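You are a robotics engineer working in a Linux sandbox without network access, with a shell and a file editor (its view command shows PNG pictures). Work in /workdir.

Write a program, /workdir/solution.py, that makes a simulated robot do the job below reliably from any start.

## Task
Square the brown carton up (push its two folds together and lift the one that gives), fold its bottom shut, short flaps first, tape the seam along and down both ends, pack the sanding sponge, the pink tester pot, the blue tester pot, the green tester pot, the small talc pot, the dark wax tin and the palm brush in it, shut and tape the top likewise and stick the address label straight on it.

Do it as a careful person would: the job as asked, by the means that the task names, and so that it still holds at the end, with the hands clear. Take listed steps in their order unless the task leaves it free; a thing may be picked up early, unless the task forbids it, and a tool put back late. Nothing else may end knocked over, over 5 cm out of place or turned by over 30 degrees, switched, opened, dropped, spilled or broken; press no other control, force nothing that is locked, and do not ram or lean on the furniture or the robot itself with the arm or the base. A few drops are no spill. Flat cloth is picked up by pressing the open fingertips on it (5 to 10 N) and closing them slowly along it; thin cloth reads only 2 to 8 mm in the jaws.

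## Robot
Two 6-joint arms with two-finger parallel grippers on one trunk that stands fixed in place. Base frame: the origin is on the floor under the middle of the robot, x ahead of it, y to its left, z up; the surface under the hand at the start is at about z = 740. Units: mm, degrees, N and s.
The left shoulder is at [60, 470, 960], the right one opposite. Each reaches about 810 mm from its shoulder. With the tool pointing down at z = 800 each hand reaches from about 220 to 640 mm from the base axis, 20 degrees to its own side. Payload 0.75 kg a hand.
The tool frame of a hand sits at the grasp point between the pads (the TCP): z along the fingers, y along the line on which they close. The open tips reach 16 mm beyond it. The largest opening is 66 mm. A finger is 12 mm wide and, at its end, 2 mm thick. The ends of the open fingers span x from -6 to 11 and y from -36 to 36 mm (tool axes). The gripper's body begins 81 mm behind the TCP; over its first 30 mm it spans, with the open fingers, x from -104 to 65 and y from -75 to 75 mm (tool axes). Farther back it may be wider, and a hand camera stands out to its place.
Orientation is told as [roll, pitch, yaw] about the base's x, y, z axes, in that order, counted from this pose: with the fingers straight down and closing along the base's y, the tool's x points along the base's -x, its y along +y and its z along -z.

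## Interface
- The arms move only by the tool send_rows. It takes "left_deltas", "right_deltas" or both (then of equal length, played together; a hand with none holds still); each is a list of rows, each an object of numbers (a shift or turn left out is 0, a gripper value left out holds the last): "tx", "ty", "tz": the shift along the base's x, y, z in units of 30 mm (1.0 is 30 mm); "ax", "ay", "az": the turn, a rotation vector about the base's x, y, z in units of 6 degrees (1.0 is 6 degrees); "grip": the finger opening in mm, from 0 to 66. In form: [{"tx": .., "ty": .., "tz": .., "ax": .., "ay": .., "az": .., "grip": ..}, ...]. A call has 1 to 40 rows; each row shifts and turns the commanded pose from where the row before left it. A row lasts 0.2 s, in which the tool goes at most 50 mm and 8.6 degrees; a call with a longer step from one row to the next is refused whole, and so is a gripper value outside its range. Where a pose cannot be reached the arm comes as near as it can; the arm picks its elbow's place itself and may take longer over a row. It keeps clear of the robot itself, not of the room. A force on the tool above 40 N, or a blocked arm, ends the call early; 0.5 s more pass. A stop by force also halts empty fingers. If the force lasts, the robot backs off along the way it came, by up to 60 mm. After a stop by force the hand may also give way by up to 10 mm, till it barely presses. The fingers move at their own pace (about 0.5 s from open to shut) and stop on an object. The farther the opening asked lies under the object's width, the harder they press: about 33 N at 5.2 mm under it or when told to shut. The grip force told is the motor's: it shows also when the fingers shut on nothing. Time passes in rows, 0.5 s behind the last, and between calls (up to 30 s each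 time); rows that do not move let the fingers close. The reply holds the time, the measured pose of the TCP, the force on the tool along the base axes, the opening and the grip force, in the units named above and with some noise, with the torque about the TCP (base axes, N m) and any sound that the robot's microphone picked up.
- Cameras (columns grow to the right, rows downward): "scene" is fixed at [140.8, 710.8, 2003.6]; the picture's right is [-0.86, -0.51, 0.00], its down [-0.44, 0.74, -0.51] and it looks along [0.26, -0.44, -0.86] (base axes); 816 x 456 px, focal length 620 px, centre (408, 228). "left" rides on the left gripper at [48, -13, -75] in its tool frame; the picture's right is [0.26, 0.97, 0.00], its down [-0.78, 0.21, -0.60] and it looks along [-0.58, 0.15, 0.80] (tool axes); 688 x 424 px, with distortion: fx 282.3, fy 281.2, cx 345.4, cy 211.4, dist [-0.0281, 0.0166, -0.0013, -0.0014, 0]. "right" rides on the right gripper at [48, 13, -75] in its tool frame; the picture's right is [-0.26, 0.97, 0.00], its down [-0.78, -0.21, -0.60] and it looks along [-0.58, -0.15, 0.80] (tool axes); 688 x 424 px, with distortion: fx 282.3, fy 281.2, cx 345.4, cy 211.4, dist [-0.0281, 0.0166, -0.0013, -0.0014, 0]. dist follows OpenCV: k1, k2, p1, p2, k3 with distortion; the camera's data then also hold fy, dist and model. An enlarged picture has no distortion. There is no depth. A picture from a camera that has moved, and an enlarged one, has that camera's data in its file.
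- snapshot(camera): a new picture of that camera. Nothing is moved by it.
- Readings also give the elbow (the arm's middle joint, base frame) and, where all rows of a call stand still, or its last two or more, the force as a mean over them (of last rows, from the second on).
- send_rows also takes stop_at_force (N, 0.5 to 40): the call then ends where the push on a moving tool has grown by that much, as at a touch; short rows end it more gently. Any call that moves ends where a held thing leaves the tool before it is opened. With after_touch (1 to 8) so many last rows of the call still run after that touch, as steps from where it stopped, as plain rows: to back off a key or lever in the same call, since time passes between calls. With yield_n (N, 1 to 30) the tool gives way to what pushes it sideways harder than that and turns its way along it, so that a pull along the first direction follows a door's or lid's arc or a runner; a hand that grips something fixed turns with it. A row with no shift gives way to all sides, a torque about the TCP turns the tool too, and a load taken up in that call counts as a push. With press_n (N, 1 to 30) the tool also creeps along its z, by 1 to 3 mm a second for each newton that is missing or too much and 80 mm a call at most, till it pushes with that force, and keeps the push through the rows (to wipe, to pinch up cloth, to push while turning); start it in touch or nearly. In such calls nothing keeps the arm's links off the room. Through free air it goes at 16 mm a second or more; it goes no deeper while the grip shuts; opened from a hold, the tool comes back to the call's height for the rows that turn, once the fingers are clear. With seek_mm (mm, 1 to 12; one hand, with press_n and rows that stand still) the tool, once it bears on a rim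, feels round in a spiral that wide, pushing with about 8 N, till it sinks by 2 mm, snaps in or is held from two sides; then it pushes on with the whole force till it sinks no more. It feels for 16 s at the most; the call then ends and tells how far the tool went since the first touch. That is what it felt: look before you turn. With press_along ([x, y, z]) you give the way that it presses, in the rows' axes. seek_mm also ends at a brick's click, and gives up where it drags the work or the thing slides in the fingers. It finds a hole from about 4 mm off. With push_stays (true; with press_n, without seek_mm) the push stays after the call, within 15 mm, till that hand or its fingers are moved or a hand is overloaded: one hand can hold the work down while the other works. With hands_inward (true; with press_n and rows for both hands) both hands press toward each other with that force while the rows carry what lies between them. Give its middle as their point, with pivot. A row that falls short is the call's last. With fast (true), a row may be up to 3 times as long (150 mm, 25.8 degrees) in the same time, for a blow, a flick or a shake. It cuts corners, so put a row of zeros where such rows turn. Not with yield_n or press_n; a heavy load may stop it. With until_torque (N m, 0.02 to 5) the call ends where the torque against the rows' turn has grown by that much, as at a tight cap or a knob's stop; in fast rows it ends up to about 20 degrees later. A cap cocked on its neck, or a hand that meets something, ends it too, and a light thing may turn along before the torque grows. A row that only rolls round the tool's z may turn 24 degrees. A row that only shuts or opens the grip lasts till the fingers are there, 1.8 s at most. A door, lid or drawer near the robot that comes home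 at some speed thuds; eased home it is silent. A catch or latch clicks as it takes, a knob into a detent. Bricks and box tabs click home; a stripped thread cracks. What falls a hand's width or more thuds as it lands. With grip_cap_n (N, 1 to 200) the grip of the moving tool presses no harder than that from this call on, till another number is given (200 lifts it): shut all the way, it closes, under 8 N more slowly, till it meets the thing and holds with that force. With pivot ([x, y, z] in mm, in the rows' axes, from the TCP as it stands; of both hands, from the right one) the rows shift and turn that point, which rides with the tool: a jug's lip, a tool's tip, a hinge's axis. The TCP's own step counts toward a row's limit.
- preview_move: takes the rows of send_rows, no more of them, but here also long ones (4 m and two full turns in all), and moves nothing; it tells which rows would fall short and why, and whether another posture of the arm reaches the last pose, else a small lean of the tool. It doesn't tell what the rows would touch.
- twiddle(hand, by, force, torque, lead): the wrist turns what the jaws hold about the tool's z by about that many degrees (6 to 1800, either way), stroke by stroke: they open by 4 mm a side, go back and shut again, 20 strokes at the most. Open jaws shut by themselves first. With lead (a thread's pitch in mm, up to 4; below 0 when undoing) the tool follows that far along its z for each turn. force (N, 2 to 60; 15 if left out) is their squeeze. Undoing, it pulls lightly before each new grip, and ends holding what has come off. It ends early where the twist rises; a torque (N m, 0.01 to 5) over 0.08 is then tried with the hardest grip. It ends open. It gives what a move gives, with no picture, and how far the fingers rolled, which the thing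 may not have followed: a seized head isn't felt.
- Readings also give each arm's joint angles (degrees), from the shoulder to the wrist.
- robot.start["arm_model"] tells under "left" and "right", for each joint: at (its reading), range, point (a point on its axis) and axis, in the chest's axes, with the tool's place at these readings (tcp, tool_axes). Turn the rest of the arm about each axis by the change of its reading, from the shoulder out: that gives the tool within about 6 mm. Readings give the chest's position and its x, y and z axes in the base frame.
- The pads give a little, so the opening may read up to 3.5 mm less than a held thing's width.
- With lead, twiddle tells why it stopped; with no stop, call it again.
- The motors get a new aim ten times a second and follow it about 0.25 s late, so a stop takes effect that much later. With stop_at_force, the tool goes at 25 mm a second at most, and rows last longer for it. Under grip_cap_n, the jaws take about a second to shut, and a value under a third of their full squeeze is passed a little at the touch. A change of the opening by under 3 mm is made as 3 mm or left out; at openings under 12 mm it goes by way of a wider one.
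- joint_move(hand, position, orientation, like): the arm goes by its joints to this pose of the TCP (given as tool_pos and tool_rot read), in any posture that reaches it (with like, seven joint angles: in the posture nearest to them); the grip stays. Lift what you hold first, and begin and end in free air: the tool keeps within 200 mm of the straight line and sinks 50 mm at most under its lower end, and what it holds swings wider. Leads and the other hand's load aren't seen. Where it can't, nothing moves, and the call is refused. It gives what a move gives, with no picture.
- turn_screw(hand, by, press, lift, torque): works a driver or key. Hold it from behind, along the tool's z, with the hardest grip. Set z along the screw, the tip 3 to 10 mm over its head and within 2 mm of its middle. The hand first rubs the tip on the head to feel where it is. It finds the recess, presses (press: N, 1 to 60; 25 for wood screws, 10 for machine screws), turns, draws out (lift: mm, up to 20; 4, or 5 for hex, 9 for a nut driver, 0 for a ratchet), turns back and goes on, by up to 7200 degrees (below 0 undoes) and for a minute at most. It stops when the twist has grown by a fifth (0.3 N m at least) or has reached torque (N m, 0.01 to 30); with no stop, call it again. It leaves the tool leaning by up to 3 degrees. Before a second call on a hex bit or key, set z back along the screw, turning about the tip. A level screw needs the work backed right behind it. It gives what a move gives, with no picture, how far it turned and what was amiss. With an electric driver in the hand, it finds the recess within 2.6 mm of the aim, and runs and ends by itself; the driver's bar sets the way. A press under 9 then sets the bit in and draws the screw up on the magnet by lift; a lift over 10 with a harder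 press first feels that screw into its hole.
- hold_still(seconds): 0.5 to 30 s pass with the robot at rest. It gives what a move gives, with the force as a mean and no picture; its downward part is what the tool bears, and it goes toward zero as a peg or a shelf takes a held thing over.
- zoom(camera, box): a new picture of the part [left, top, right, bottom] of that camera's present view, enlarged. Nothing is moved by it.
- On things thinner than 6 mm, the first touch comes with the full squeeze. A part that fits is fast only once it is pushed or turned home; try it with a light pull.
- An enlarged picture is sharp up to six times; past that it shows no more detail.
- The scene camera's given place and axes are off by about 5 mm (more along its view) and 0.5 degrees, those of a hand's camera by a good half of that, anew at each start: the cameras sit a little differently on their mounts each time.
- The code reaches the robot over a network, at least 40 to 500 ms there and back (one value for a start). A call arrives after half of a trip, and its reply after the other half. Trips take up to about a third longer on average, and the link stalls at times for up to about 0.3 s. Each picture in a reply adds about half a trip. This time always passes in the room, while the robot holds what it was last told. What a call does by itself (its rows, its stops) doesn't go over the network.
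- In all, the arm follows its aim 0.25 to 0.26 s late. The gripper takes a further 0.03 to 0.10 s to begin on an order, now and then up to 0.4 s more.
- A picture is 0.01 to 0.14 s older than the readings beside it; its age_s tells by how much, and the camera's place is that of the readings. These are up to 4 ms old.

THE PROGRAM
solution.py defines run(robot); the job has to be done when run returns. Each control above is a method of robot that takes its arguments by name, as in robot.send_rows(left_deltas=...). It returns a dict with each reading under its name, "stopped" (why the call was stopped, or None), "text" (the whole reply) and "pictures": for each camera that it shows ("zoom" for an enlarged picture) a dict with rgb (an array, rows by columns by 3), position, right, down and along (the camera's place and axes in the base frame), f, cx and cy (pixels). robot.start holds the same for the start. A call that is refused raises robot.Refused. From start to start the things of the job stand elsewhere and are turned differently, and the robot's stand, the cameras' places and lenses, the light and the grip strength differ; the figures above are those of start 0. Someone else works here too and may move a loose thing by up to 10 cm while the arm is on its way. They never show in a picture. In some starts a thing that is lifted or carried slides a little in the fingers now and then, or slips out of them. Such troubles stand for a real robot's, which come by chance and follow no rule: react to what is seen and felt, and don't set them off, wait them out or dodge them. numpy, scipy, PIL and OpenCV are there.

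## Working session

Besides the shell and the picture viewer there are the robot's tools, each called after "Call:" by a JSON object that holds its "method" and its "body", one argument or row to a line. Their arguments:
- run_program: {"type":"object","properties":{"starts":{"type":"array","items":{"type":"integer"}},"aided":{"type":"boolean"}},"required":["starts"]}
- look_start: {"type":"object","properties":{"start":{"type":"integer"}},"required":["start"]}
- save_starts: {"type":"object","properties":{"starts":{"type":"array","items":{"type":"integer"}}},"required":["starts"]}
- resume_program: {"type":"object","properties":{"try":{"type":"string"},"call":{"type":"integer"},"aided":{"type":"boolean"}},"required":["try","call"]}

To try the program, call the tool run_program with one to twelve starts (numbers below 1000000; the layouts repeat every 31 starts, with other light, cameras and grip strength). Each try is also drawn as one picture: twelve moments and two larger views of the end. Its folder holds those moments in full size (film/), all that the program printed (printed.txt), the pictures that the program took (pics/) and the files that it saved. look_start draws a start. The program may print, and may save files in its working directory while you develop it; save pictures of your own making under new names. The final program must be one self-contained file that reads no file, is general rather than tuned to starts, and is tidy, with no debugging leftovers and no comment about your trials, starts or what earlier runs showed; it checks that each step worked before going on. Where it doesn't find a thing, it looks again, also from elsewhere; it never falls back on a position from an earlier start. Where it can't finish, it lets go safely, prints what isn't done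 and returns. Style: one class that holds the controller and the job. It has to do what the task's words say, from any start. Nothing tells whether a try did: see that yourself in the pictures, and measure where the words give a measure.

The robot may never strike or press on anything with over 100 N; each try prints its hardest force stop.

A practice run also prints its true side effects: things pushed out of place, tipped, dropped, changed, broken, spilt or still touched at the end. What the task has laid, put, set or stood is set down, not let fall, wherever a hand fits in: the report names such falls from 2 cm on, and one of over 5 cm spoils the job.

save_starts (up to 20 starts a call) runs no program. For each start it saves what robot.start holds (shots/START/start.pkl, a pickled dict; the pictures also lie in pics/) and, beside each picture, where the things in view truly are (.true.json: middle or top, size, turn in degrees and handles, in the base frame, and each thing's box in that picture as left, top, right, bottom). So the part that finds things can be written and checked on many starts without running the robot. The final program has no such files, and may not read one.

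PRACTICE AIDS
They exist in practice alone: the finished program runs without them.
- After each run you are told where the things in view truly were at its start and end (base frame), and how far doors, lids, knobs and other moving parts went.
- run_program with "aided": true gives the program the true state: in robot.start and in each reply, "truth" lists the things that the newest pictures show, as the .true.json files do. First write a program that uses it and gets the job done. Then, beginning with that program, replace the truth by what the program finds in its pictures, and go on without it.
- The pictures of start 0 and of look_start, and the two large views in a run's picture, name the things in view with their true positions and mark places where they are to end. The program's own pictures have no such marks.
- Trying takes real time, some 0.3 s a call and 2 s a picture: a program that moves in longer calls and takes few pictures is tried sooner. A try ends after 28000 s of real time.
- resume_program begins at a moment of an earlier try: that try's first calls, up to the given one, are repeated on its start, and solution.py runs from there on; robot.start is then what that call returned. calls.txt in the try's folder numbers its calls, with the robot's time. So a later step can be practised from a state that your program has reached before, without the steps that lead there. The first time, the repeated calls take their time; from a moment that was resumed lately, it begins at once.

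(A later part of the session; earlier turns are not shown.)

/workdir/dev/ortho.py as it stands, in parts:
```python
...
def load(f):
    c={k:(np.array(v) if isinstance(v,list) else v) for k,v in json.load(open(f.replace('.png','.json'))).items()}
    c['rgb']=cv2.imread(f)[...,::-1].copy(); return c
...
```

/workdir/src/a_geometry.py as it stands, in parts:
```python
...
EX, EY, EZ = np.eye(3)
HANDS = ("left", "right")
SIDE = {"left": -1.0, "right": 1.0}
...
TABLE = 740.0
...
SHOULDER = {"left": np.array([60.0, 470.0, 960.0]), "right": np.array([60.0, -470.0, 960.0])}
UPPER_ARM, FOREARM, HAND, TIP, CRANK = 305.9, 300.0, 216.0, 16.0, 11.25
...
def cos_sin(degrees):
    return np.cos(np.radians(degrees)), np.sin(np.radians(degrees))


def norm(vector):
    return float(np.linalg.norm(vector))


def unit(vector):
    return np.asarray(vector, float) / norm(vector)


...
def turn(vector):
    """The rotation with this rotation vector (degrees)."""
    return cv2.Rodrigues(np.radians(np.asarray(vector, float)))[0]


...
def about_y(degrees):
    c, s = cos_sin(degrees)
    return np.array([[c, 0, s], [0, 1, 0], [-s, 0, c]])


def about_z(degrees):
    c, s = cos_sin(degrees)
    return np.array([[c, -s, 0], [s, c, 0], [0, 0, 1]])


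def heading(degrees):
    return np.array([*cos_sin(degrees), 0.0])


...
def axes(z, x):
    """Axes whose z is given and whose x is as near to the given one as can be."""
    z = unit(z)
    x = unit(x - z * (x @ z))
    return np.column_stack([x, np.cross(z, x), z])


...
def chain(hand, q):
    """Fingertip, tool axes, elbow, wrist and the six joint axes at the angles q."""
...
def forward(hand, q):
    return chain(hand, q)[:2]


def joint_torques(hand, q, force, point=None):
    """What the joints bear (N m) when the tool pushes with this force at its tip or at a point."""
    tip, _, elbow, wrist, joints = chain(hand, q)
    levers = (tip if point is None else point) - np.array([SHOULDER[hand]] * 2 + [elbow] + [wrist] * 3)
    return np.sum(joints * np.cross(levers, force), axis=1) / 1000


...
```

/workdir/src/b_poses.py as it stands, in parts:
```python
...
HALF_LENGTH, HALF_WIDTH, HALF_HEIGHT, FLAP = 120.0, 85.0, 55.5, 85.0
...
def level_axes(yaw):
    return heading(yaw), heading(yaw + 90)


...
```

View /workdir/tmp/m.png

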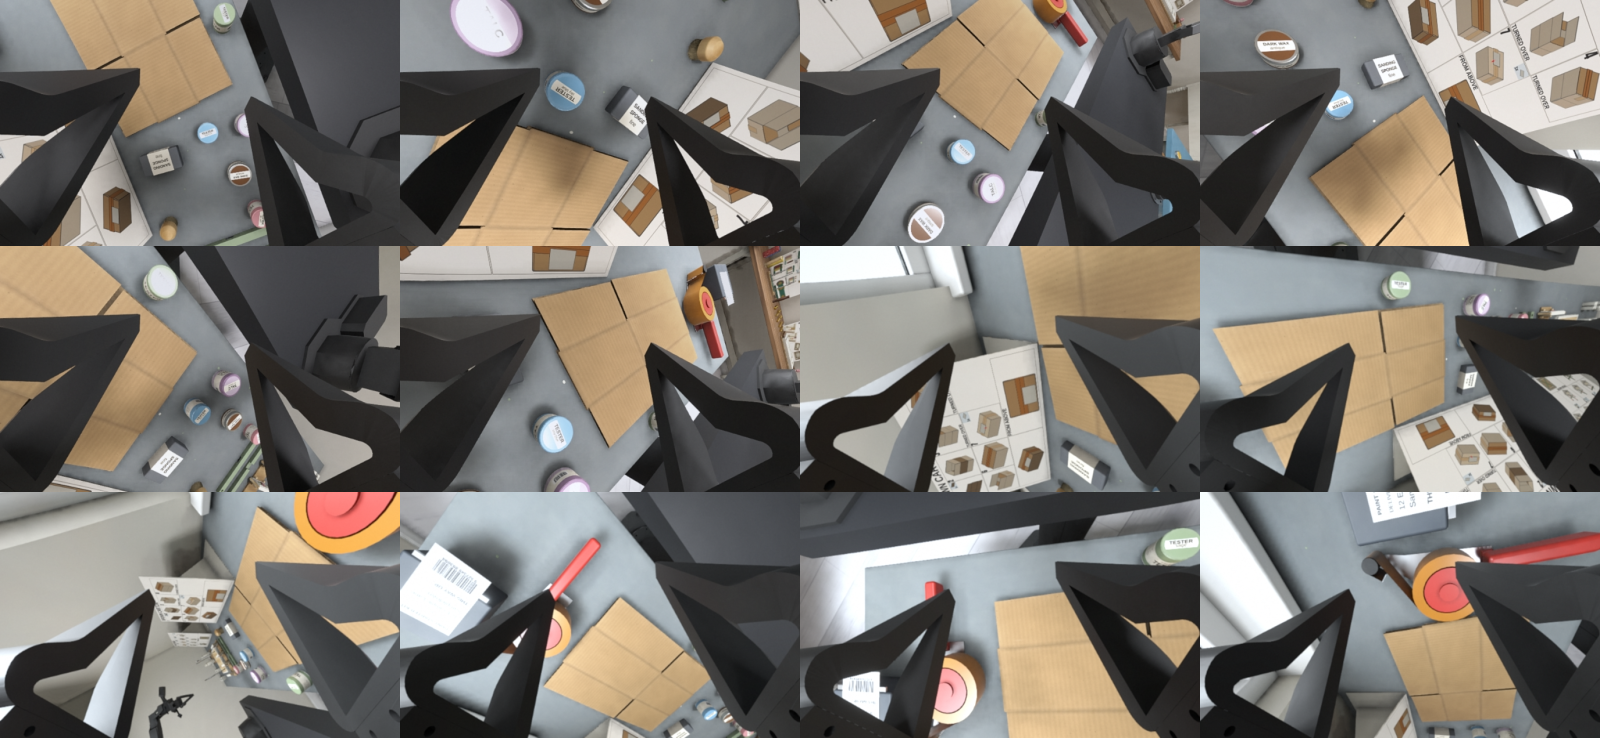

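```bash
cd /workdir; cat > src/c_vision.py <<'E'


# ---- Seeing: things are unions of convex solids whose outline is fitted to the edges of a tint in pictures ----

View = namedtuple("View", "rgb eye frame f centre")
Sight = namedtuple("Sight", "view solids tint")
CUBE = np.array([(x, y, z) for x in (-1, 1) for y in (-1, 1) for z in (-1, 1)], float)
RING = np.array([heading(degrees) for degrees in range(0, 360, 15)])


def view_of(picture):
    rgb, f, cx, cy = (picture[key] for key in ("rgb", "f", "cx", "cy"))
    if np.any(picture.get("dist", 0)):
        lens = [np.array([[f, 0, cx], [0, fy, cy], [0, 0, 1.0]]) for fy in (picture["fy"], f)]
        rgb = cv2.undistort(rgb, lens[0], np.array(picture["dist"], float), None, lens[1])
    frame = axes(np.array(picture["along"], float), np.array(picture["right"], float))
    return View(cv2.GaussianBlur(rgb.astype(np.float32), (0, 0), 0.7), np.array(picture["position"], float), frame, f, np.array([cx, cy]) - 0.5)


def project(view, points):
    local = (points - view.eye) @ view.frame
    return view.centre + view.f * local[..., :2] / np.maximum(local[..., 2:], 5.0)


def on_plane(view, pixels, z):
    """Where the rays through pixels meet a level plane."""
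    rays = np.concatenate([(pixels - view.centre) / view.f, np.ones_like(pixels[..., :1])], axis=-1) @ view.frame.T
    return view.eye + rays * (z - view.eye[2]) / np.minimum(rays[..., 2:], -1e-3)


def sample(image, pixels):
    x, y = (np.atleast_2d(pixels[..., k]).astype(np.float32) for k in (0, 1))
    return cv2.remap(image, x, y, cv2.INTER_LINEAR, borderMode=cv2.BORDER_CONSTANT).reshape(pixels.shape[:-1] + image.shape[2:])


def brownness(rgb):
    return (rgb[..., 0] - rgb[..., 2]) / (rgb.sum(axis=-1) + 40)


def cuboid(centre, *half_edges):
    return centre + CUBE @ np.array(half_edges)


def cylinder(foot, radius, height):
    return np.vstack([foot + RING * radius, foot + RING * radius + height * EZ])


def hulls(view, solids):
    """For each solid before the camera: the numbers of the corners on its outline, and their pixels."""
    found, first = [], 0
    for solid in solids:
        if ((solid - view.eye) @ view.frame[:, 2]).min() > 20:
            pixels = project(view, solid)
            order = cv2.convexHull(pixels.astype(np.float32), returnPoints=False)[:, 0]
            found.append((first + order, pixels[order]))
        first += len(solid)
    return found


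def silhouette(view, solids):
    mask = np.zeros(view.rgb.shape[:2], np.uint8)
    for _, pixels in hulls(view, solids):
        cv2.fillConvexPoly(mask, np.round(pixels * 4).astype(np.int32), 1, shift=2)
    return mask


def outline(view, solids):
    """Points on the solids' outline: two corners, the share of the way between them, and the outward normal in the picture."""
    parts = [np.zeros((0, 7))]
    for numbers, pixels in hulls(view, solids):
        ends = np.roll(pixels, -1, axis=0)
        lengths = np.linalg.norm(ends - pixels, axis=1) + 1e-6
        passed = np.concatenate([[0], np.cumsum(lengths)])
        along = np.arange(0, passed[-1], max(min(7.0, passed[-1] / 40), passed[-1] / 400))
        edge = np.searchsorted(passed, along, side="right") - 1
        normals = ((ends - pixels) / lengths[:, None])[edge] @ np.array([[0, -1.0], [1.0, 0]])
        share = (along - passed[edge]) / lengths[edge]
        parts.append(np.column_stack([numbers[edge], np.roll(numbers, -1)[edge], share, normals,
                                      pixels[edge] + (ends - pixels)[edge] * share[:, None]]))
    points = np.vstack(parts)
    if not len(points):
        return points[:, :5]
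    return points[sample(1 - silhouette(view, solids), points[:, 5:] + 2.5 * points[:, 3:5]) > 0, :5]


def outline_pixels(sight, points):
    corners, share = np.vstack(sight.solids), points[:, 2:3]
    ends = corners[points[:, :2].astype(int)]
    depths = np.maximum((ends - sight.view.eye) @ sight.view.frame[:, 2], 5.0)
    share = share * depths[:, :1] / (share * depths[:, :1] + (1 - share) * depths[:, 1:])
    return project(sight.view, ends[:, 0] * (1 - share) + ends[:, 1] * share)


def find_edges(sight, reach):
    """The outline's points near which the tint falls off outward, and how far along its normal each such edge lies."""
    view, solids, tint = sight
    points = outline(view, solids)
    if not len(points):
        return points, np.zeros(0)
    scale = view.f / norm(np.vstack(solids).mean(axis=0) - view.eye)
    span = int(max(3, reach * scale))
    steps = np.arange(-span - 3, span + 4)
    pixels, normals = outline_pixels(sight, points), points[:, 3:]
    colours = sample(view.rgb, pixels[:, None] + steps[:, None] * normals[:, None])
    tints, light = tint(colours), colours.sum(axis=-1)
    fall = (tints[:, :-6] + tints[:, 1:-5] + tints[:, 2:-4] - tints[:, 4:-2] - tints[:, 5:-1] - tints[:, 6:]) / 3
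    fair = (tints[:, :-6] > 0.11) & (light[:, 6:] > 0.4 * light[:, :-6])
    best = np.argmax(fall * fair * (1 - 0.4 * np.abs(steps[3:-3]) / span), axis=1)
    rows, best = np.arange(len(points)), np.clip(best, 1, 2 * span - 1)
    before, peak, after = (fall[rows, best + k] for k in (-1, 0, 1))
    good = fair[rows, best] & (peak > 0.07) & (peak >= np.maximum(before, after))
    out = best - span + 0.5 * (after - before) / np.maximum(2 * peak - before - after, 1e-6)
    return points[good], (np.sum(pixels * normals, axis=1) + out)[good]


def fit(stage, guess, spread, reaches=(30, 20, 12, 6, 3, 3)):
    """The values for which the sights of stage(values) fit their pictures best, and the share of each outline that then fits."""
    guess, spread = np.array(guess, float), np.array(spread, float)
    moved = np.zeros(len(guess))

    def misses(by, edges):
        return [np.sum(outline_pixels(sight, points) * points[:, 3:], axis=1) - seen
                for sight, (points, seen) in zip(stage(guess + by * spread), edges)]

    for reach in reaches:
        edges = [find_edges(sight, reach) for sight in stage(guess + moved * spread)]
        miss = np.concatenate(misses(moved, edges))
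        slopes = np.column_stack([np.concatenate(misses(moved + 0.02 * k, edges)) - miss for k in np.eye(len(guess))]) / 0.02
        change = np.zeros(len(guess))
        for width in np.geomspace(max(reach, 2), max(reach / 6, 1), 6):
            weights = 0.5 / (1 + ((miss + slopes @ change) / width) ** 2) ** 2 / max(1, width / 2) ** 2
            change = -np.linalg.solve((slopes.T * weights) @ slopes + np.eye(len(guess)), (slopes.T * weights) @ miss + moved)
        moved += change
    values = guess + moved * spread
    shares = [np.sum(np.abs(miss) < 2) / max(len(outline(sight.view, sight.solids)), 1)
              for miss, sight in zip(misses(moved, edges), stage(values))]
    return values, np.array(shares)


def carton_solids(centre, frame, skew=90.0, folds=(0,) * 8):
    """The carton's walls and flaps; folds are those of the short and then the long flaps, at its lower end and then its upper."""
    u, v, w = frame.T
    slant = u * cos_sin(skew)[0] + v * cos_sin(skew)[1]
    square = np.cross(slant, w)
    walls = [(side * HALF_LENGTH * u, side * square, HALF_WIDTH * slant, HALF_HEIGHT - 3.5) for side in (-1, 1)]
    walls += [(side * HALF_WIDTH * slant, side * v, HALF_LENGTH * u, HALF_HEIGHT) for side in (-1, 1)]
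    solids = [cuboid(centre + middle + 1.8 * out, along, 1.8 * out, HALF_HEIGHT * w) for middle, out, along, _ in walls]
    for end, own in ((-w, folds[:4]), (w, folds[4:])):
        for (middle, out, along, height), fold in zip(walls, own):
            c, s = cos_sin(fold)
            reach, face = (end * c - out * s) * FLAP / 2, (out * c + end * s) * 1.8
            solids.append(cuboid(centre + middle + height * end + reach + face, along - 2 * unit(along), face, reach))
    return solids


def lying_carton(x, y, yaw, skew):
    u, v = level_axes(yaw)
    return carton_solids(np.array([x, y, TABLE + 4.5 + HALF_WIDTH * cos_sin(skew)[1]]), np.column_stack([u, EZ, -v]), skew)
E
cat > dev/V.py <<'E'
import glob,pickle,sys,json,time
exec(''.join(open(f).read() for f in sorted(glob.glob('src/[a-l]_*.py'))))
np.set_printoptions(precision=2,suppress=True,linewidth=200)
def draw(s,reach=3,scale=1):
    im=s.view.rgb.clip(0,255).astype(np.uint8).copy(); p=outline(s.view,s.solids)
    if len(p):
        for q in outline_pixels(s,p): cv2.circle(im,tuple(int(round(a)) for a in q),1,(255,0,0),-1)
        p,seen=find_edges(s,reach)
        if len(p):
            q=outline_pixels(s,p); q=q+p[:,3:]*(seen-(q*p[:,3:]).sum(1))[:,None]
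            for a in q: cv2.circle(im,tuple(int(round(b)) for b in a),1,(0,255,0),-1)
    return im
def mont(ims,c=4,w=460,fn='tmp/m.png'):
    h=int(w*ims[0].shape[0]/ims[0].shape[1]); ims=[cv2.resize(i,(w,h),interpolation=cv2.INTER_AREA) for i in ims]
    while len(ims)%c: ims.append(ims[0]*0)
    cv2.imwrite(fn,np.vstack([np.hstack(ims[i:i+c]) for i in range(0,len(ims),c)])[...,::-1])
def truth(s):
    T={}
    for f in glob.glob(f'shots/{s}/pics/*.true.json'):
        for t in json.load(open(f))['things']: T[t['name']]=t
    return T
def flat_truth(T):
    i=T['brown carton inside']; u,v=level_axes(i['yaw']); c=np.array(i['top'])+49.5*v+85*u; return np.array([c[0],c[1],i['yaw']])
E
cat > tmp/c1.py <<'E'
exec(open('dev/V.py').read())
out={}
for S in (9,3):
    log=pickle.load(open(f'runs/034_start{S}/cal.pkl','rb')); ft=flat_truth(truth(S)); sol=lying_carton(*ft,2); ims=[]; R=[]
    for k,l in enumerate(log):
        if not l['pic']: continue
        V=view_of(l['pic']); t0=time.time()
        st=lambda x:[Sight(V._replace(eye=V.eye+x[:3],frame=turn(x[3:])@V.frame),sol,brownness)]
        x,sh=fit(st,np.zeros(6),[10,10,10,3,3,3],(50,40,30,20,12,6,3,3))
        if l['h']=='scene' or k%6==0: print(S,l['h'],x,sh,round(time.time()-t0,2))
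        ims.append(draw(st(x)[0]))
        if l['h']!='scene': R.append(dict(h=l['h'],q=l['q'],prev=log[k-1]['q'],V=V,x=x,sh=sh[0],F=l['F'],M=l['M']))
    out[S]=R
mont(ims[0:16:3]+ims[18:36:3])
pickle.dump({S:[{**r,'V':tuple(r['V'])} for r in R] for S,R in out.items()},open('tmp/cal.pkl','wb'))
E
python3 tmp/c1.py
```

```text
Traceback (most recent call last):
  File "/workdir/tmp/c1.py", line 9, in <module>
    x,sh=fit(st,np.zeros(6),[10,10,10,3,3,3],(50,40,30,20,12,6,3,3))
         ~~~^^^^^^^^^^^^^^^^^^^^^^^^^^^^^^^^^^^^^^^^^^^^^^^^^^^^^^^^
  File "<string>", line 429, in fit
  File "<string>", line 400, in find_edges
  File "<string>", line 379, in outline
IndexError: index 6 is out of bounds for axis 0 with size 6
```

View /workdir/tmp/m.png

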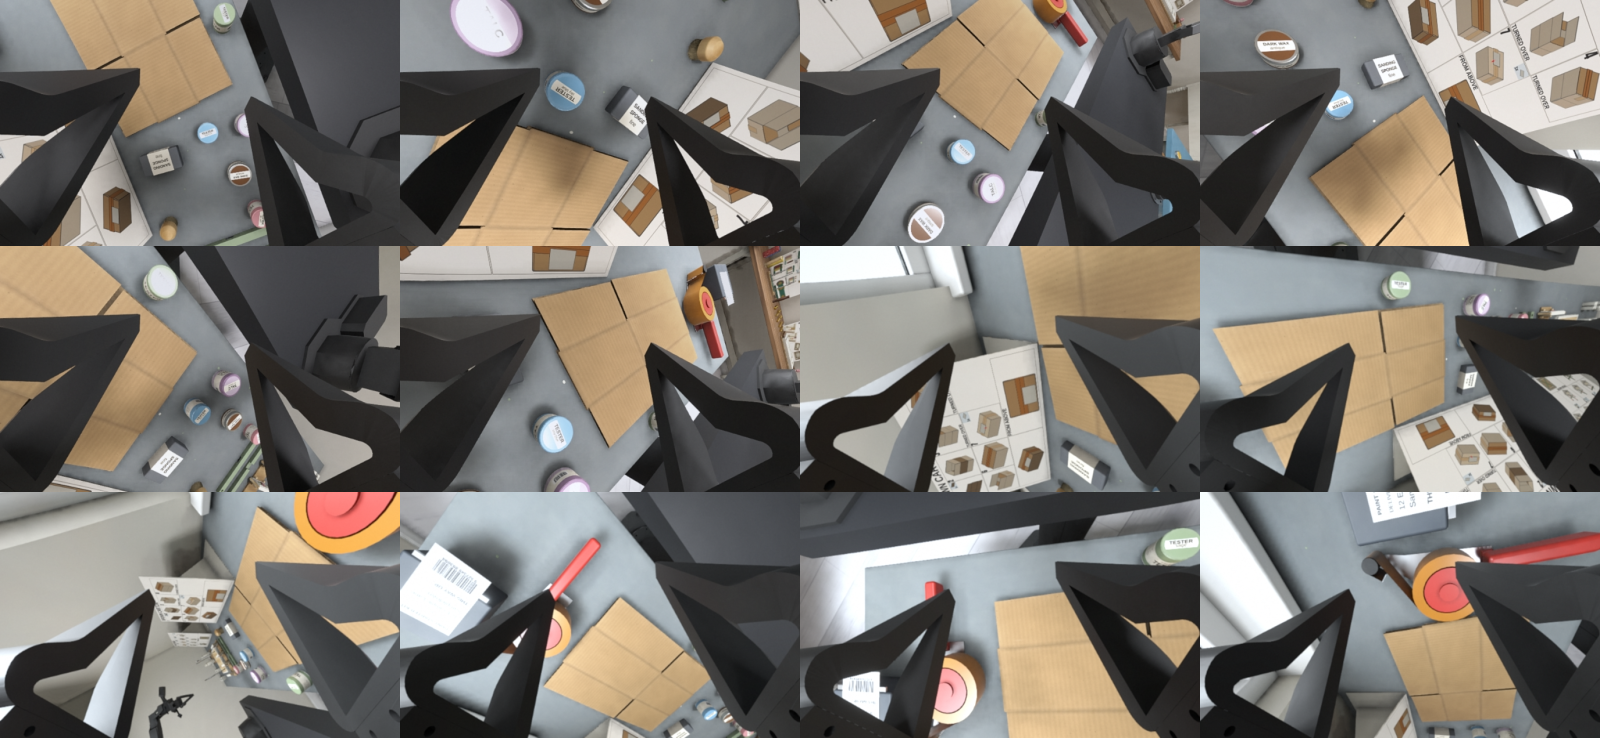

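```bash
cd /workdir; sed -i 's/along = np.arange(0, passed\[-1\], max(min(7.0, passed\[-1\] \/ 40), passed\[-1\] \/ 400))/along = np.linspace(0, passed[-1], int(np.clip(passed[-1] \/ 7, 40, 400)), endpoint=False)/' src/c_vision.py; echo "import os; os.path.exists('tmp/m.png') and os.remove('tmp/m.png')" >> dev/V.py; python3 tmp/c1.py
```

```text
9 scene [  2.47 -11.15  -1.1   -0.2    0.12   0.3 ] [0.4] 0.02
3 scene [ 8.42  0.87 -3.87 -0.63  0.72 -0.75] [0.62] 0.02
```

View /workdir/tmp/m.png

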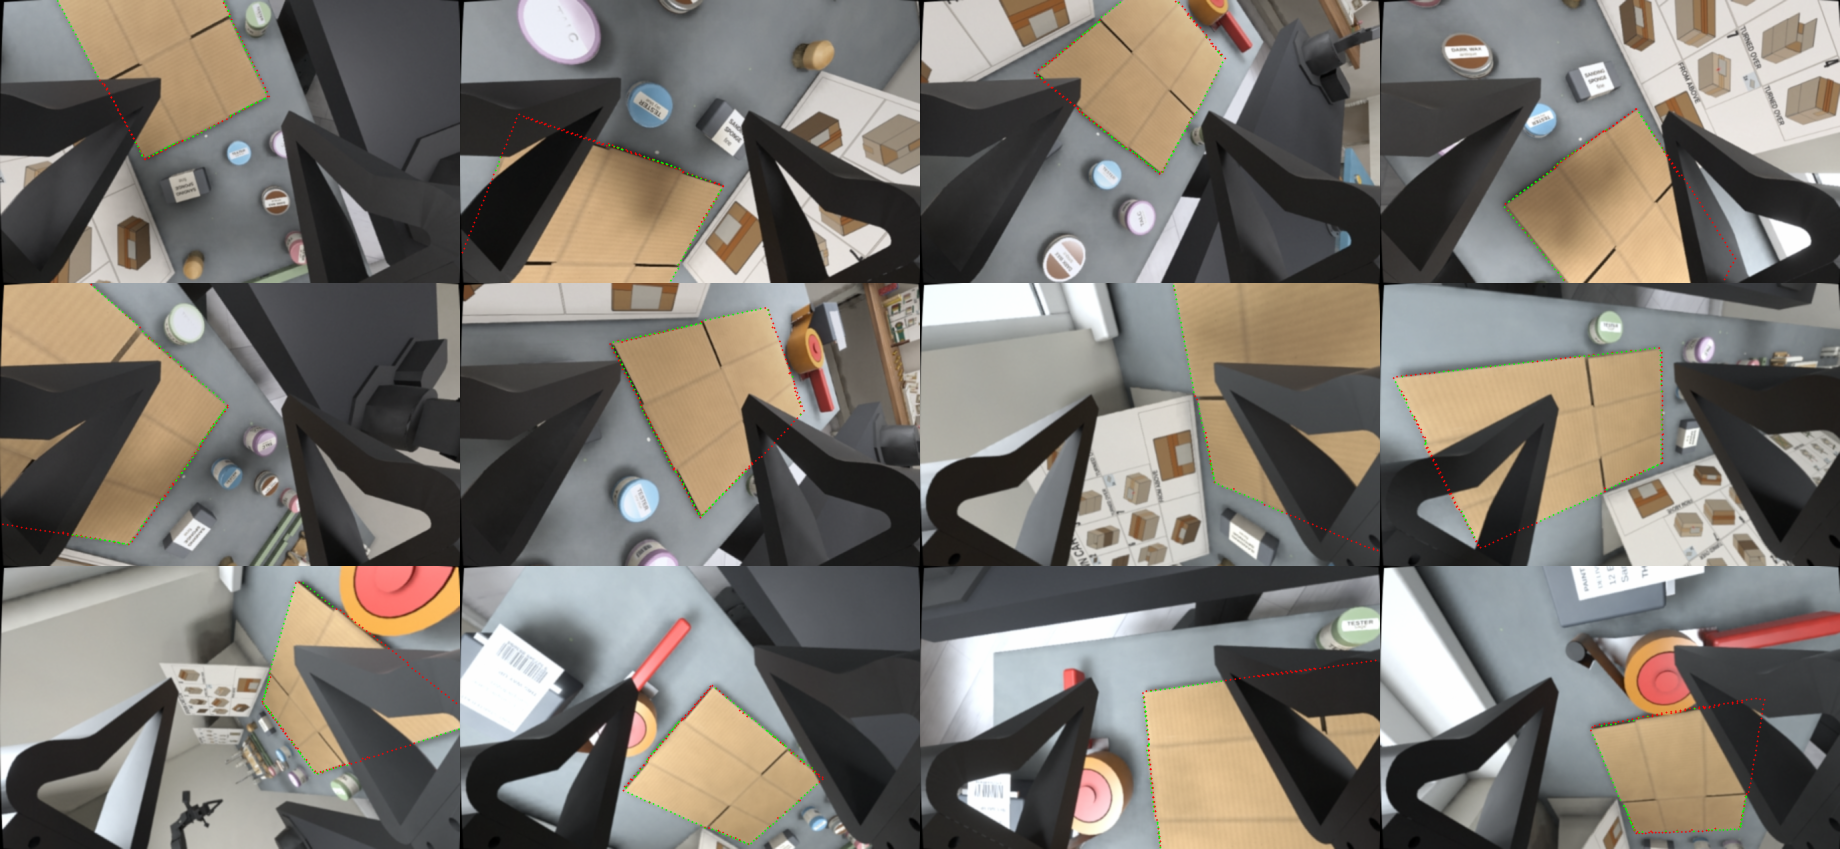

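```bash
cd /workdir; cat > tmp/c2.py <<'E'
exec(open('dev/V.py').read())
from scipy.optimize import least_squares
D=pickle.load(open('tmp/cal.pkl','rb'))
def grav(h,q):
    tip,R,e,w,J=chain(h,q)
    return joint_torques(h,q,-EZ*9,w+R[:,2]*80)+joint_torques(h,q,-EZ*8,(w+e)/2)*[1,1,1,0,0,0]+joint_torques(h,q,-EZ*10,(SHOULDER[h]+e)/2)*[1,1,0,0,0,0]
def fk2(h,q,x):
    s=SIDE[h]; base=turn([x[0],x[1],0])@about_z(s*q[0]); e=SHOULDER[h]+x[2:5]+base@about_y(q[1]+CRANK)[:,2]*(UPPER_ARM+x[5])
    B=base@turn([x[7],0,x[8]])@about_y(q[1]+q[2]); w=e+B[:,2]*(FOREARM+x[6]); R=B@about_z(s*q[3])@turn([x[9],0,0])@about_y(q[4])@turn([x[10],0,0])@about_z(s*q[5]); return w+R[:,2]*HAND,R
for S,R in D.items():
    ft=flat_truth(truth(S)); sol=lying_carton(*ft,2)
    for h in HANDS:
        A=[]
        for r in R:
            if r['h']!=h or r['sh']<.3: continue
            V=View(*r['V']); x=r['x']; s=Sight(V._replace(eye=V.eye+x[:3],frame=turn(x[3:])@V.frame),sol,brownness); p,seen=find_edges(s,3)
            ok=np.abs((outline_pixels(s,p)*p[:,3:]).sum(1)-seen)<1.5
            t,T=forward(h,r['q']); A.append((V,p[ok],seen[ok],r['q'],T.T@(V.eye-t),T.T@V.frame,grav(h,r['q']),np.sign(r['q']-r['prev'])))
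        def tool(x,a):
            q=a[3]; return fk2(h,q+x[:6]+x[12:18]*a[6]+x[18:24]*a[7]+x[24:30]*np.tanh(a[6]/.1)+x[41:47]*np.sin(np.radians(q))+x[47:53]*np.cos(np.radians(q)),x[30:41])
        def res(x):
            o=[]
            for a in A:
                t,T=tool(x,a); V=a[0]._replace(eye=t+T@(a[4]+x[6:9]),frame=T@turn(x[9:12])@a[5])
                o.append((outline_pixels(Sight(V,sol+np.array([x[53],x[54],0]),0),a[1])*a[1][:,3:]).sum(1)-a[2])
            return np.concatenate(o)
        for mode in ('o','oc','ocb','ocg','ock','oce','ocbgke'):
            e=lambda k,v,n:[v if k in mode else 0]*n
            sd=np.array([3]*6+[2]*3+[.4]*3+e('c',.5,6)+e('b',.5,6)+e('g',1,6)+e('k',.5,2)+e('k',2,5)+e('k',.5,4)+e('e',1,12)+[1,1]); I=np.nonzero(sd)[0]
            def X(z): x=np.zeros(len(sd)); x[I]=z*sd[I]; return x
            o=least_squares(lambda z:np.r_[res(X(z))/3,z],np.zeros(len(I)),max_nfev=8); x=X(o.x); r=res(x)
            print(S,h,len(A),mode,'rms0 %.1f rms %.2f'%(res(x*0).std(),r.std()),'off',x[:6],*({'oc':['comp',x[12:18],'mount',x[6:12]],'ocb':['lash',x[18:24]],'ocg':['glash',x[24:30]],'ock':['kin',x[30:41]],'oce':['ecc',x[41:53]]}.get(mode,[])))
        print('   tip err',np.array([tool(x,a)[0]-forward(h,a[3])[0] for a in A])[:6].round().tolist())
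E
time python3 tmp/c2.py
```

```text
9 left 18 o rms0 19.1 rms 0.81 off [ 1.18  0.09  0.23 -4.52  2.22  0.03]
9 left 18 oc rms0 19.1 rms 0.80 off [ 1.15  0.09 -0.28 -4.54  2.17  0.03] comp [ 0.    0.    0.14 -0.14 -0.12 -0.  ] mount [ 3.68 -2.7  -3.15 -0.44 -0.08 -0.01]
9 left 18 ocb rms0 19.1 rms 0.85 off [ 1.17  0.31 -0.49 -4.53  2.14  0.03] lash [-0.11 -0.01  0.02  0.01 -0.05  0.03]
9 left 18 ocg rms0 19.1 rms 0.80 off [ 1.11  0.05 -0.31 -4.54  2.16 -0.02] glash [-0.    0.01 -0.04  0.12  0.   -0.  ]
9 left 18 ock rms0 19.1 rms 0.67 off [ 1.16  0.41 -0.24 -4.46  2.17  0.04] kin [-0.06 -0.33  7.17 -5.23  0.87 -1.41 -0.16 -0.09 -0.03 -0.06 -0.05]
9 left 18 oce rms0 19.1 rms 0.80 off [ 1.28  1.52 -0.67 -4.41  1.63  0.01] ecc [-0.8  -0.87  0.74  0.26  0.03 -0.04  0.61 -0.29  0.64 -0.16  0.3  -0.03]
9 left 18 ocbgke rms0 19.1 rms 0.63 off [ 1.47  1.2  -0.19 -4.44  1.84  0.02]
   tip err [[-2.0, 6.0, -10.0], [6.0, 7.0, 3.0], [10.0, -3.0, 8.0], [11.0, 2.0, 8.0], [9.0, -7.0, 15.0], [-3.0, 5.0, -7.0]]
9 right 18 o rms0 5.8 rms 0.84 off [-0.21 -0.09 -0.01  0.36  1.74  0.37]
9 right 18 oc rms0 5.8 rms 0.84 off [-0.21 -0.17 -0.33  0.36  1.69  0.36] comp [-0.    0.    0.1   0.08 -0.03 -0.  ] mount [-0.35  0.01  1.19 -0.25 -0.22 -0.01]
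9 right 18 ocb rms0 5.8 rms 0.84 off [-0.23  0.02 -0.33  0.31  1.74  0.36] lash [-0.04 -0.02 -0.01  0.04  0.02  0.01]
9 right 18 ocg rms0 5.8 rms 0.82 off [-0.22 -0.09 -0.1   0.37  1.69  0.35] glash [ 0.   -0.01 -0.01 -0.14  0.05  0.  ]
9 right 18 ock rms0 5.8 rms 0.64 off [-0.13 -0.1  -0.27  0.43  1.62  0.49] kin [ 0.37  0.24  7.42  0.93 -0.02 -2.39 -1.91 -0.06  0.07 -0.01  0.05]
9 right 18 oce rms0 5.8 rms 0.75 off [ 0.42  0.63 -0.12  0.56  1.49  0.46] ecc [-0.96 -0.25 -0.03  0.16 -0.14 -0.09  0.13  0.32  0.52 -0.14  0.19 -0.15]
9 right 18 ocbgke rms0 5.8 rms 0.62 off [0.46 0.57 0.44 0.79 1.84 0.25]
   tip err [[4.0, -9.0, -0.0], [-1.0, -1.0, -0.0], [0.0, -5.0, 4.0], [1.0, -5.0, 1.0], [3.0, -7.0, -1.0], [1.0, -2.0, -1.0]]
3 left 17 o rms0 10.4 rms 0.82 off [-0.52 -0.45  0.77  2.55 -0.61  1.79]
3 left 17 oc rms0 10.4 rms 0.73 off [-0.54 -0.86  0.54  2.53 -0.69  1.75] comp [ 0.    0.04  0.11 -0.14 -0.04 -0.  ] mount [-2.88  2.9   1.55 -0.36 -0.33 -0.13]
3 left 17 ocb rms0 10.4 rms 0.73 off [-0.55 -0.84  0.55  2.52 -0.68  1.73] lash [-0.01  0.01 -0.   -0.   -0.01  0.04]
3 left 17 ocg rms0 10.4 rms 0.73 off [-0.56 -0.77  0.45  2.53 -0.69  1.72] glash [ 0.   -0.09  0.05  0.06  0.01  0.  ]
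3 left 17 ock rms0 10.4 rms 0.63 off [-0.36 -0.06  0.5   2.63 -0.63  1.86] kin [ 0.03 -0.44  3.55  0.44 -1.06 -1.98 -1.95 -0.05  0.01 -0.   -0.07]
3 left 17 oce rms0 10.4 rms 0.68 off [-0.58  0.05  0.65  2.63 -0.95  1.76] ecc [-0.17 -0.4   0.31  0.09  0.05 -0.11  0.28 -0.41  0.35 -0.14  0.17 -0.06]
3 left 17 ocbgke rms0 10.4 rms 0.60 off [-0.33  0.31  0.42  2.69 -0.71  1.93]
   tip err [[1.0, -5.0, 1.0], [-4.0, -3.0, -4.0], [-1.0, 3.0, -11.0], [-5.0, 0.0, -6.0], [-2.0, 6.0, -10.0], [1.0, -0.0, -0.0]]
3 right 18 o rms0 7.6 rms 0.80 off [-0.79 -0.4   0.74  1.67  0.26  2.36]
3 right 18 oc rms0 7.6 rms 0.75 off [-0.76 -1.09  0.63  1.65  0.14  2.37] comp [0.   0.04 0.13 0.13 0.01 0.  ] mount [-2.6  -1.52 -1.21  0.22  0.21  0.06]
3 right 18 ocb rms0 7.6 rms 0.73 off [-0.78 -1.15  0.75  1.64  0.13  2.37] lash [-0.03 -0.01 -0.01  0.03 -0.03 -0.02]
3 right 18 ocg rms0 7.6 rms 0.73 off [-0.76 -0.92  0.46  1.65  0.16  2.39] glash [-0.   -0.1   0.05 -0.12 -0.05 -0.  ]
3 right 18 ock rms0 7.6 rms 0.59 off [-0.79 -0.67  0.6   1.63  0.11  2.37] kin [ 0.11  0.21  3.67  1.6   1.57 -2.42 -2.76  0.01  0.04  0.01 -0.  ]
3 right 18 oce rms0 7.6 rms 0.63 off [ 0.39 -0.54  1.33  1.85 -0.04  2.41] ecc [-1.13 -0.5  -0.17  0.03  0.   -0.1  -0.53  0.17  0.52 -0.15  0.14 -0.13]
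3 right 18 ocbgke rms0 7.6 rms 0.54 off [ 0.08 -0.09  1.34  1.73 -0.3   2.4 ]
   tip err [[2.0, -9.0, -4.0], [-2.0, 1.0, 1.0], [-1.0, -3.0, 4.0], [1.0, -4.0, 3.0], [-1.0, -8.0, -3.0], [-2.0, 0.0, -0.0]]
real	0m10.017s
user	0m19.012s
sys	0m0.176s
```

```bash
cd /workdir; cat dev/lay.py; cat tmp/r.py; python3 dev/lay.py
```

```text
import sys; sys.path.insert(0,'dev')
from an2 import *
S=0.33
ims=[]
for s in range(20):
    T=truth(s); im=np.full((230,450,3),255,np.uint8)
    px=lambda p:(int((700-p[1])*S),int((800-p[0])*S))
    def poly(P,col,t=1): cv2.polylines(im,[np.array([px(p) for p in P])],True,col,t)
    i=T['brown carton inside']; a=np.radians(i['yaw']); u=np.array([np.cos(a),np.sin(a)]); v=np.array([-u[1],u[0]])
    c=np.array(i['top'][:2])+49.5*v; L=np.array(T['address label']['centre'][:2])
    poly([c+u*a+v*b for a,b in ((-120,-141),(290,-141),(290,141),(-120,141))],(30,100,180))
    poly([c+u*a+v*b for a,b in ((-120,-56),(290,-56),(290,56),(-120,56))],(30,100,180))
    poly([L+d for d in ((-57,-38),(57,-38),(57,38),(-57,38))],(0,0,0))
    cv2.circle(im,px(L+(-41,140)),int(58*S),(0,120,255),1); poly([L+(-215,114),L+(-90,114)],(0,0,255),5); cv2.circle(im,px(L+(77,93)),5,(0,0,0),1)
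    poly([(L[0]-290,700),(L[0]-290,-660)],(120,120,120)); poly([(165,700),(165,-660)],(0,0,0),2)
    poly([(L[0]+100,L[1]+490),(L[0]+100,L[1]+900)],(0,160,0))
    for p in ((60,470),(60,-470)): cv2.circle(im,px(p),int(600*S),(220,220,220),1)
    n=0
    for k,t in T.items():
        if any(w in k for w in('pot','tin','brush','sponge')):
            n+=1
            p=np.array(t['centre'][:2])
            if 'sponge' in k:
                a=np.radians(t['yaw']); e=np.array([np.cos(a),np.sin(a)]); f=np.array([-e[1],e[0]])
                poly([p+e*a+f*b for a,b in ((-45,-25),(45,-25),(45,25),(-45,25))],(90,90,90),2)
            else: cv2.circle(im,px(p),int(t['size'][0]/2*S),(200,0,200),-1)
    cv2.putText(im,f"{s} n={n} c={c.round()}",(2,12),0,0.4,(0,0,0),1); cv2.rectangle(im,(0,0),(449,229),(0,0,0),1)
    ims.append(im)
cv2.imwrite('tmp/m.png',np.vstack([np.hstack(ims[i:i+4]) for i in range(0,20,4)]))
import sys; sys.path.insert(0,'dev')
from an2 import truth
exec(open('src/a_geometry.py').read()); exec(open('src/b_poses.py').read())
def ev(L,c,yaw,H,lam,depth,hold):
    u,v=level_axes(yaw); top=at_height(c,H); place,frame=hold
    box=(at_height(c,760),about_z(yaw),np.array([123,88,200.]))
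    G=at_height(L,765)+[86,95,0]
    pts=G+GUN_BALLS[:,:3]*[1,1,0]; r=np.array([20,25,56,12,12]); g=(block_distance(pts,box)-r).min()
    cor=np.array([c+a*123*u+b*88*v for a in(-1,0,1) for b in(-1,0,1)])
    leaf=(np.array([L[0]+300,L[1]+770,800]),np.eye(3),np.array([200,400,400.])); sill=(np.array([L[0]+430,0,740]),np.eye(3),np.array([200,900,70.])); win=(np.array([L[0]+520,0,740]),np.eye(3),np.array([200,900,700.]))
    feed=(np.array([L[0]+50,L[1],740]),np.eye(3),np.array([70,65,78.]))
    room=min(g,*(block_distance(at_height(p,760)[None],b)[0] for p in cor for b in (leaf,sill,feed)),c[0]-(L[0]-265)-80)
    if room<10: return None
    carried=[np.column_stack([(GUN_BALLS[:,:3]-place)@frame,GUN_BALLS[:,3]])]
    el=[];cl=[];mg=[]
    for a,z,l in ((150,-50,4),(120,25,4),(-135,12,50),(-136,-depth,lam)):
        F=gun_axes(-u,l); q=postures('right',(top+a*u+z*EZ+F@place,F@frame))[0]; el.append(q[2]); mg.append(margin(q))
        C,R=arm_balls('right',q,carried); cl.append(min((block_distance(C,b)-R).min() for b in (DECK,sill,win,feed)))
    le=[]
    for p in ((top-45*u,tilted(-u,v,20,0,1)),(top+60*v+10*u,tilted(-u,v,20,35,1))): q=postures('left',p)[0]; le.append(q[2]); mg.append(margin(q))
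    return room,min(el),min(le),min(cl),min(mg)
for tl,X,lam,depth in ((40,-176,54,66),(50,-176,54,66)):
  hold=(np.array([X,33,-22.]),axes(np.array([np.sin(np.radians(tl)),0,-np.cos(np.radians(tl))]),EX)); print(tl,X)
  for s in range(20):
    L=np.array(truth(s)['address label']['centre']); best=None
    for x in range(340,561,20):
      for y in range(-180,101,20):
        for yaw in range(-60,-9,10):
            e=ev(L,np.array([x,y,0.]),yaw,858,lam,depth,hold)
            if e:
                sc=min(e[0]-10,(e[1]-38)*1.5,(e[2]-38)*1.5,e[3]-5,e[4])
                if best is None or sc>best[0]: best=(sc,x,y,yaw,e)
    print(s,L[:2],best and (round(best[0]),*best[1:4],np.round(best[4])))
```

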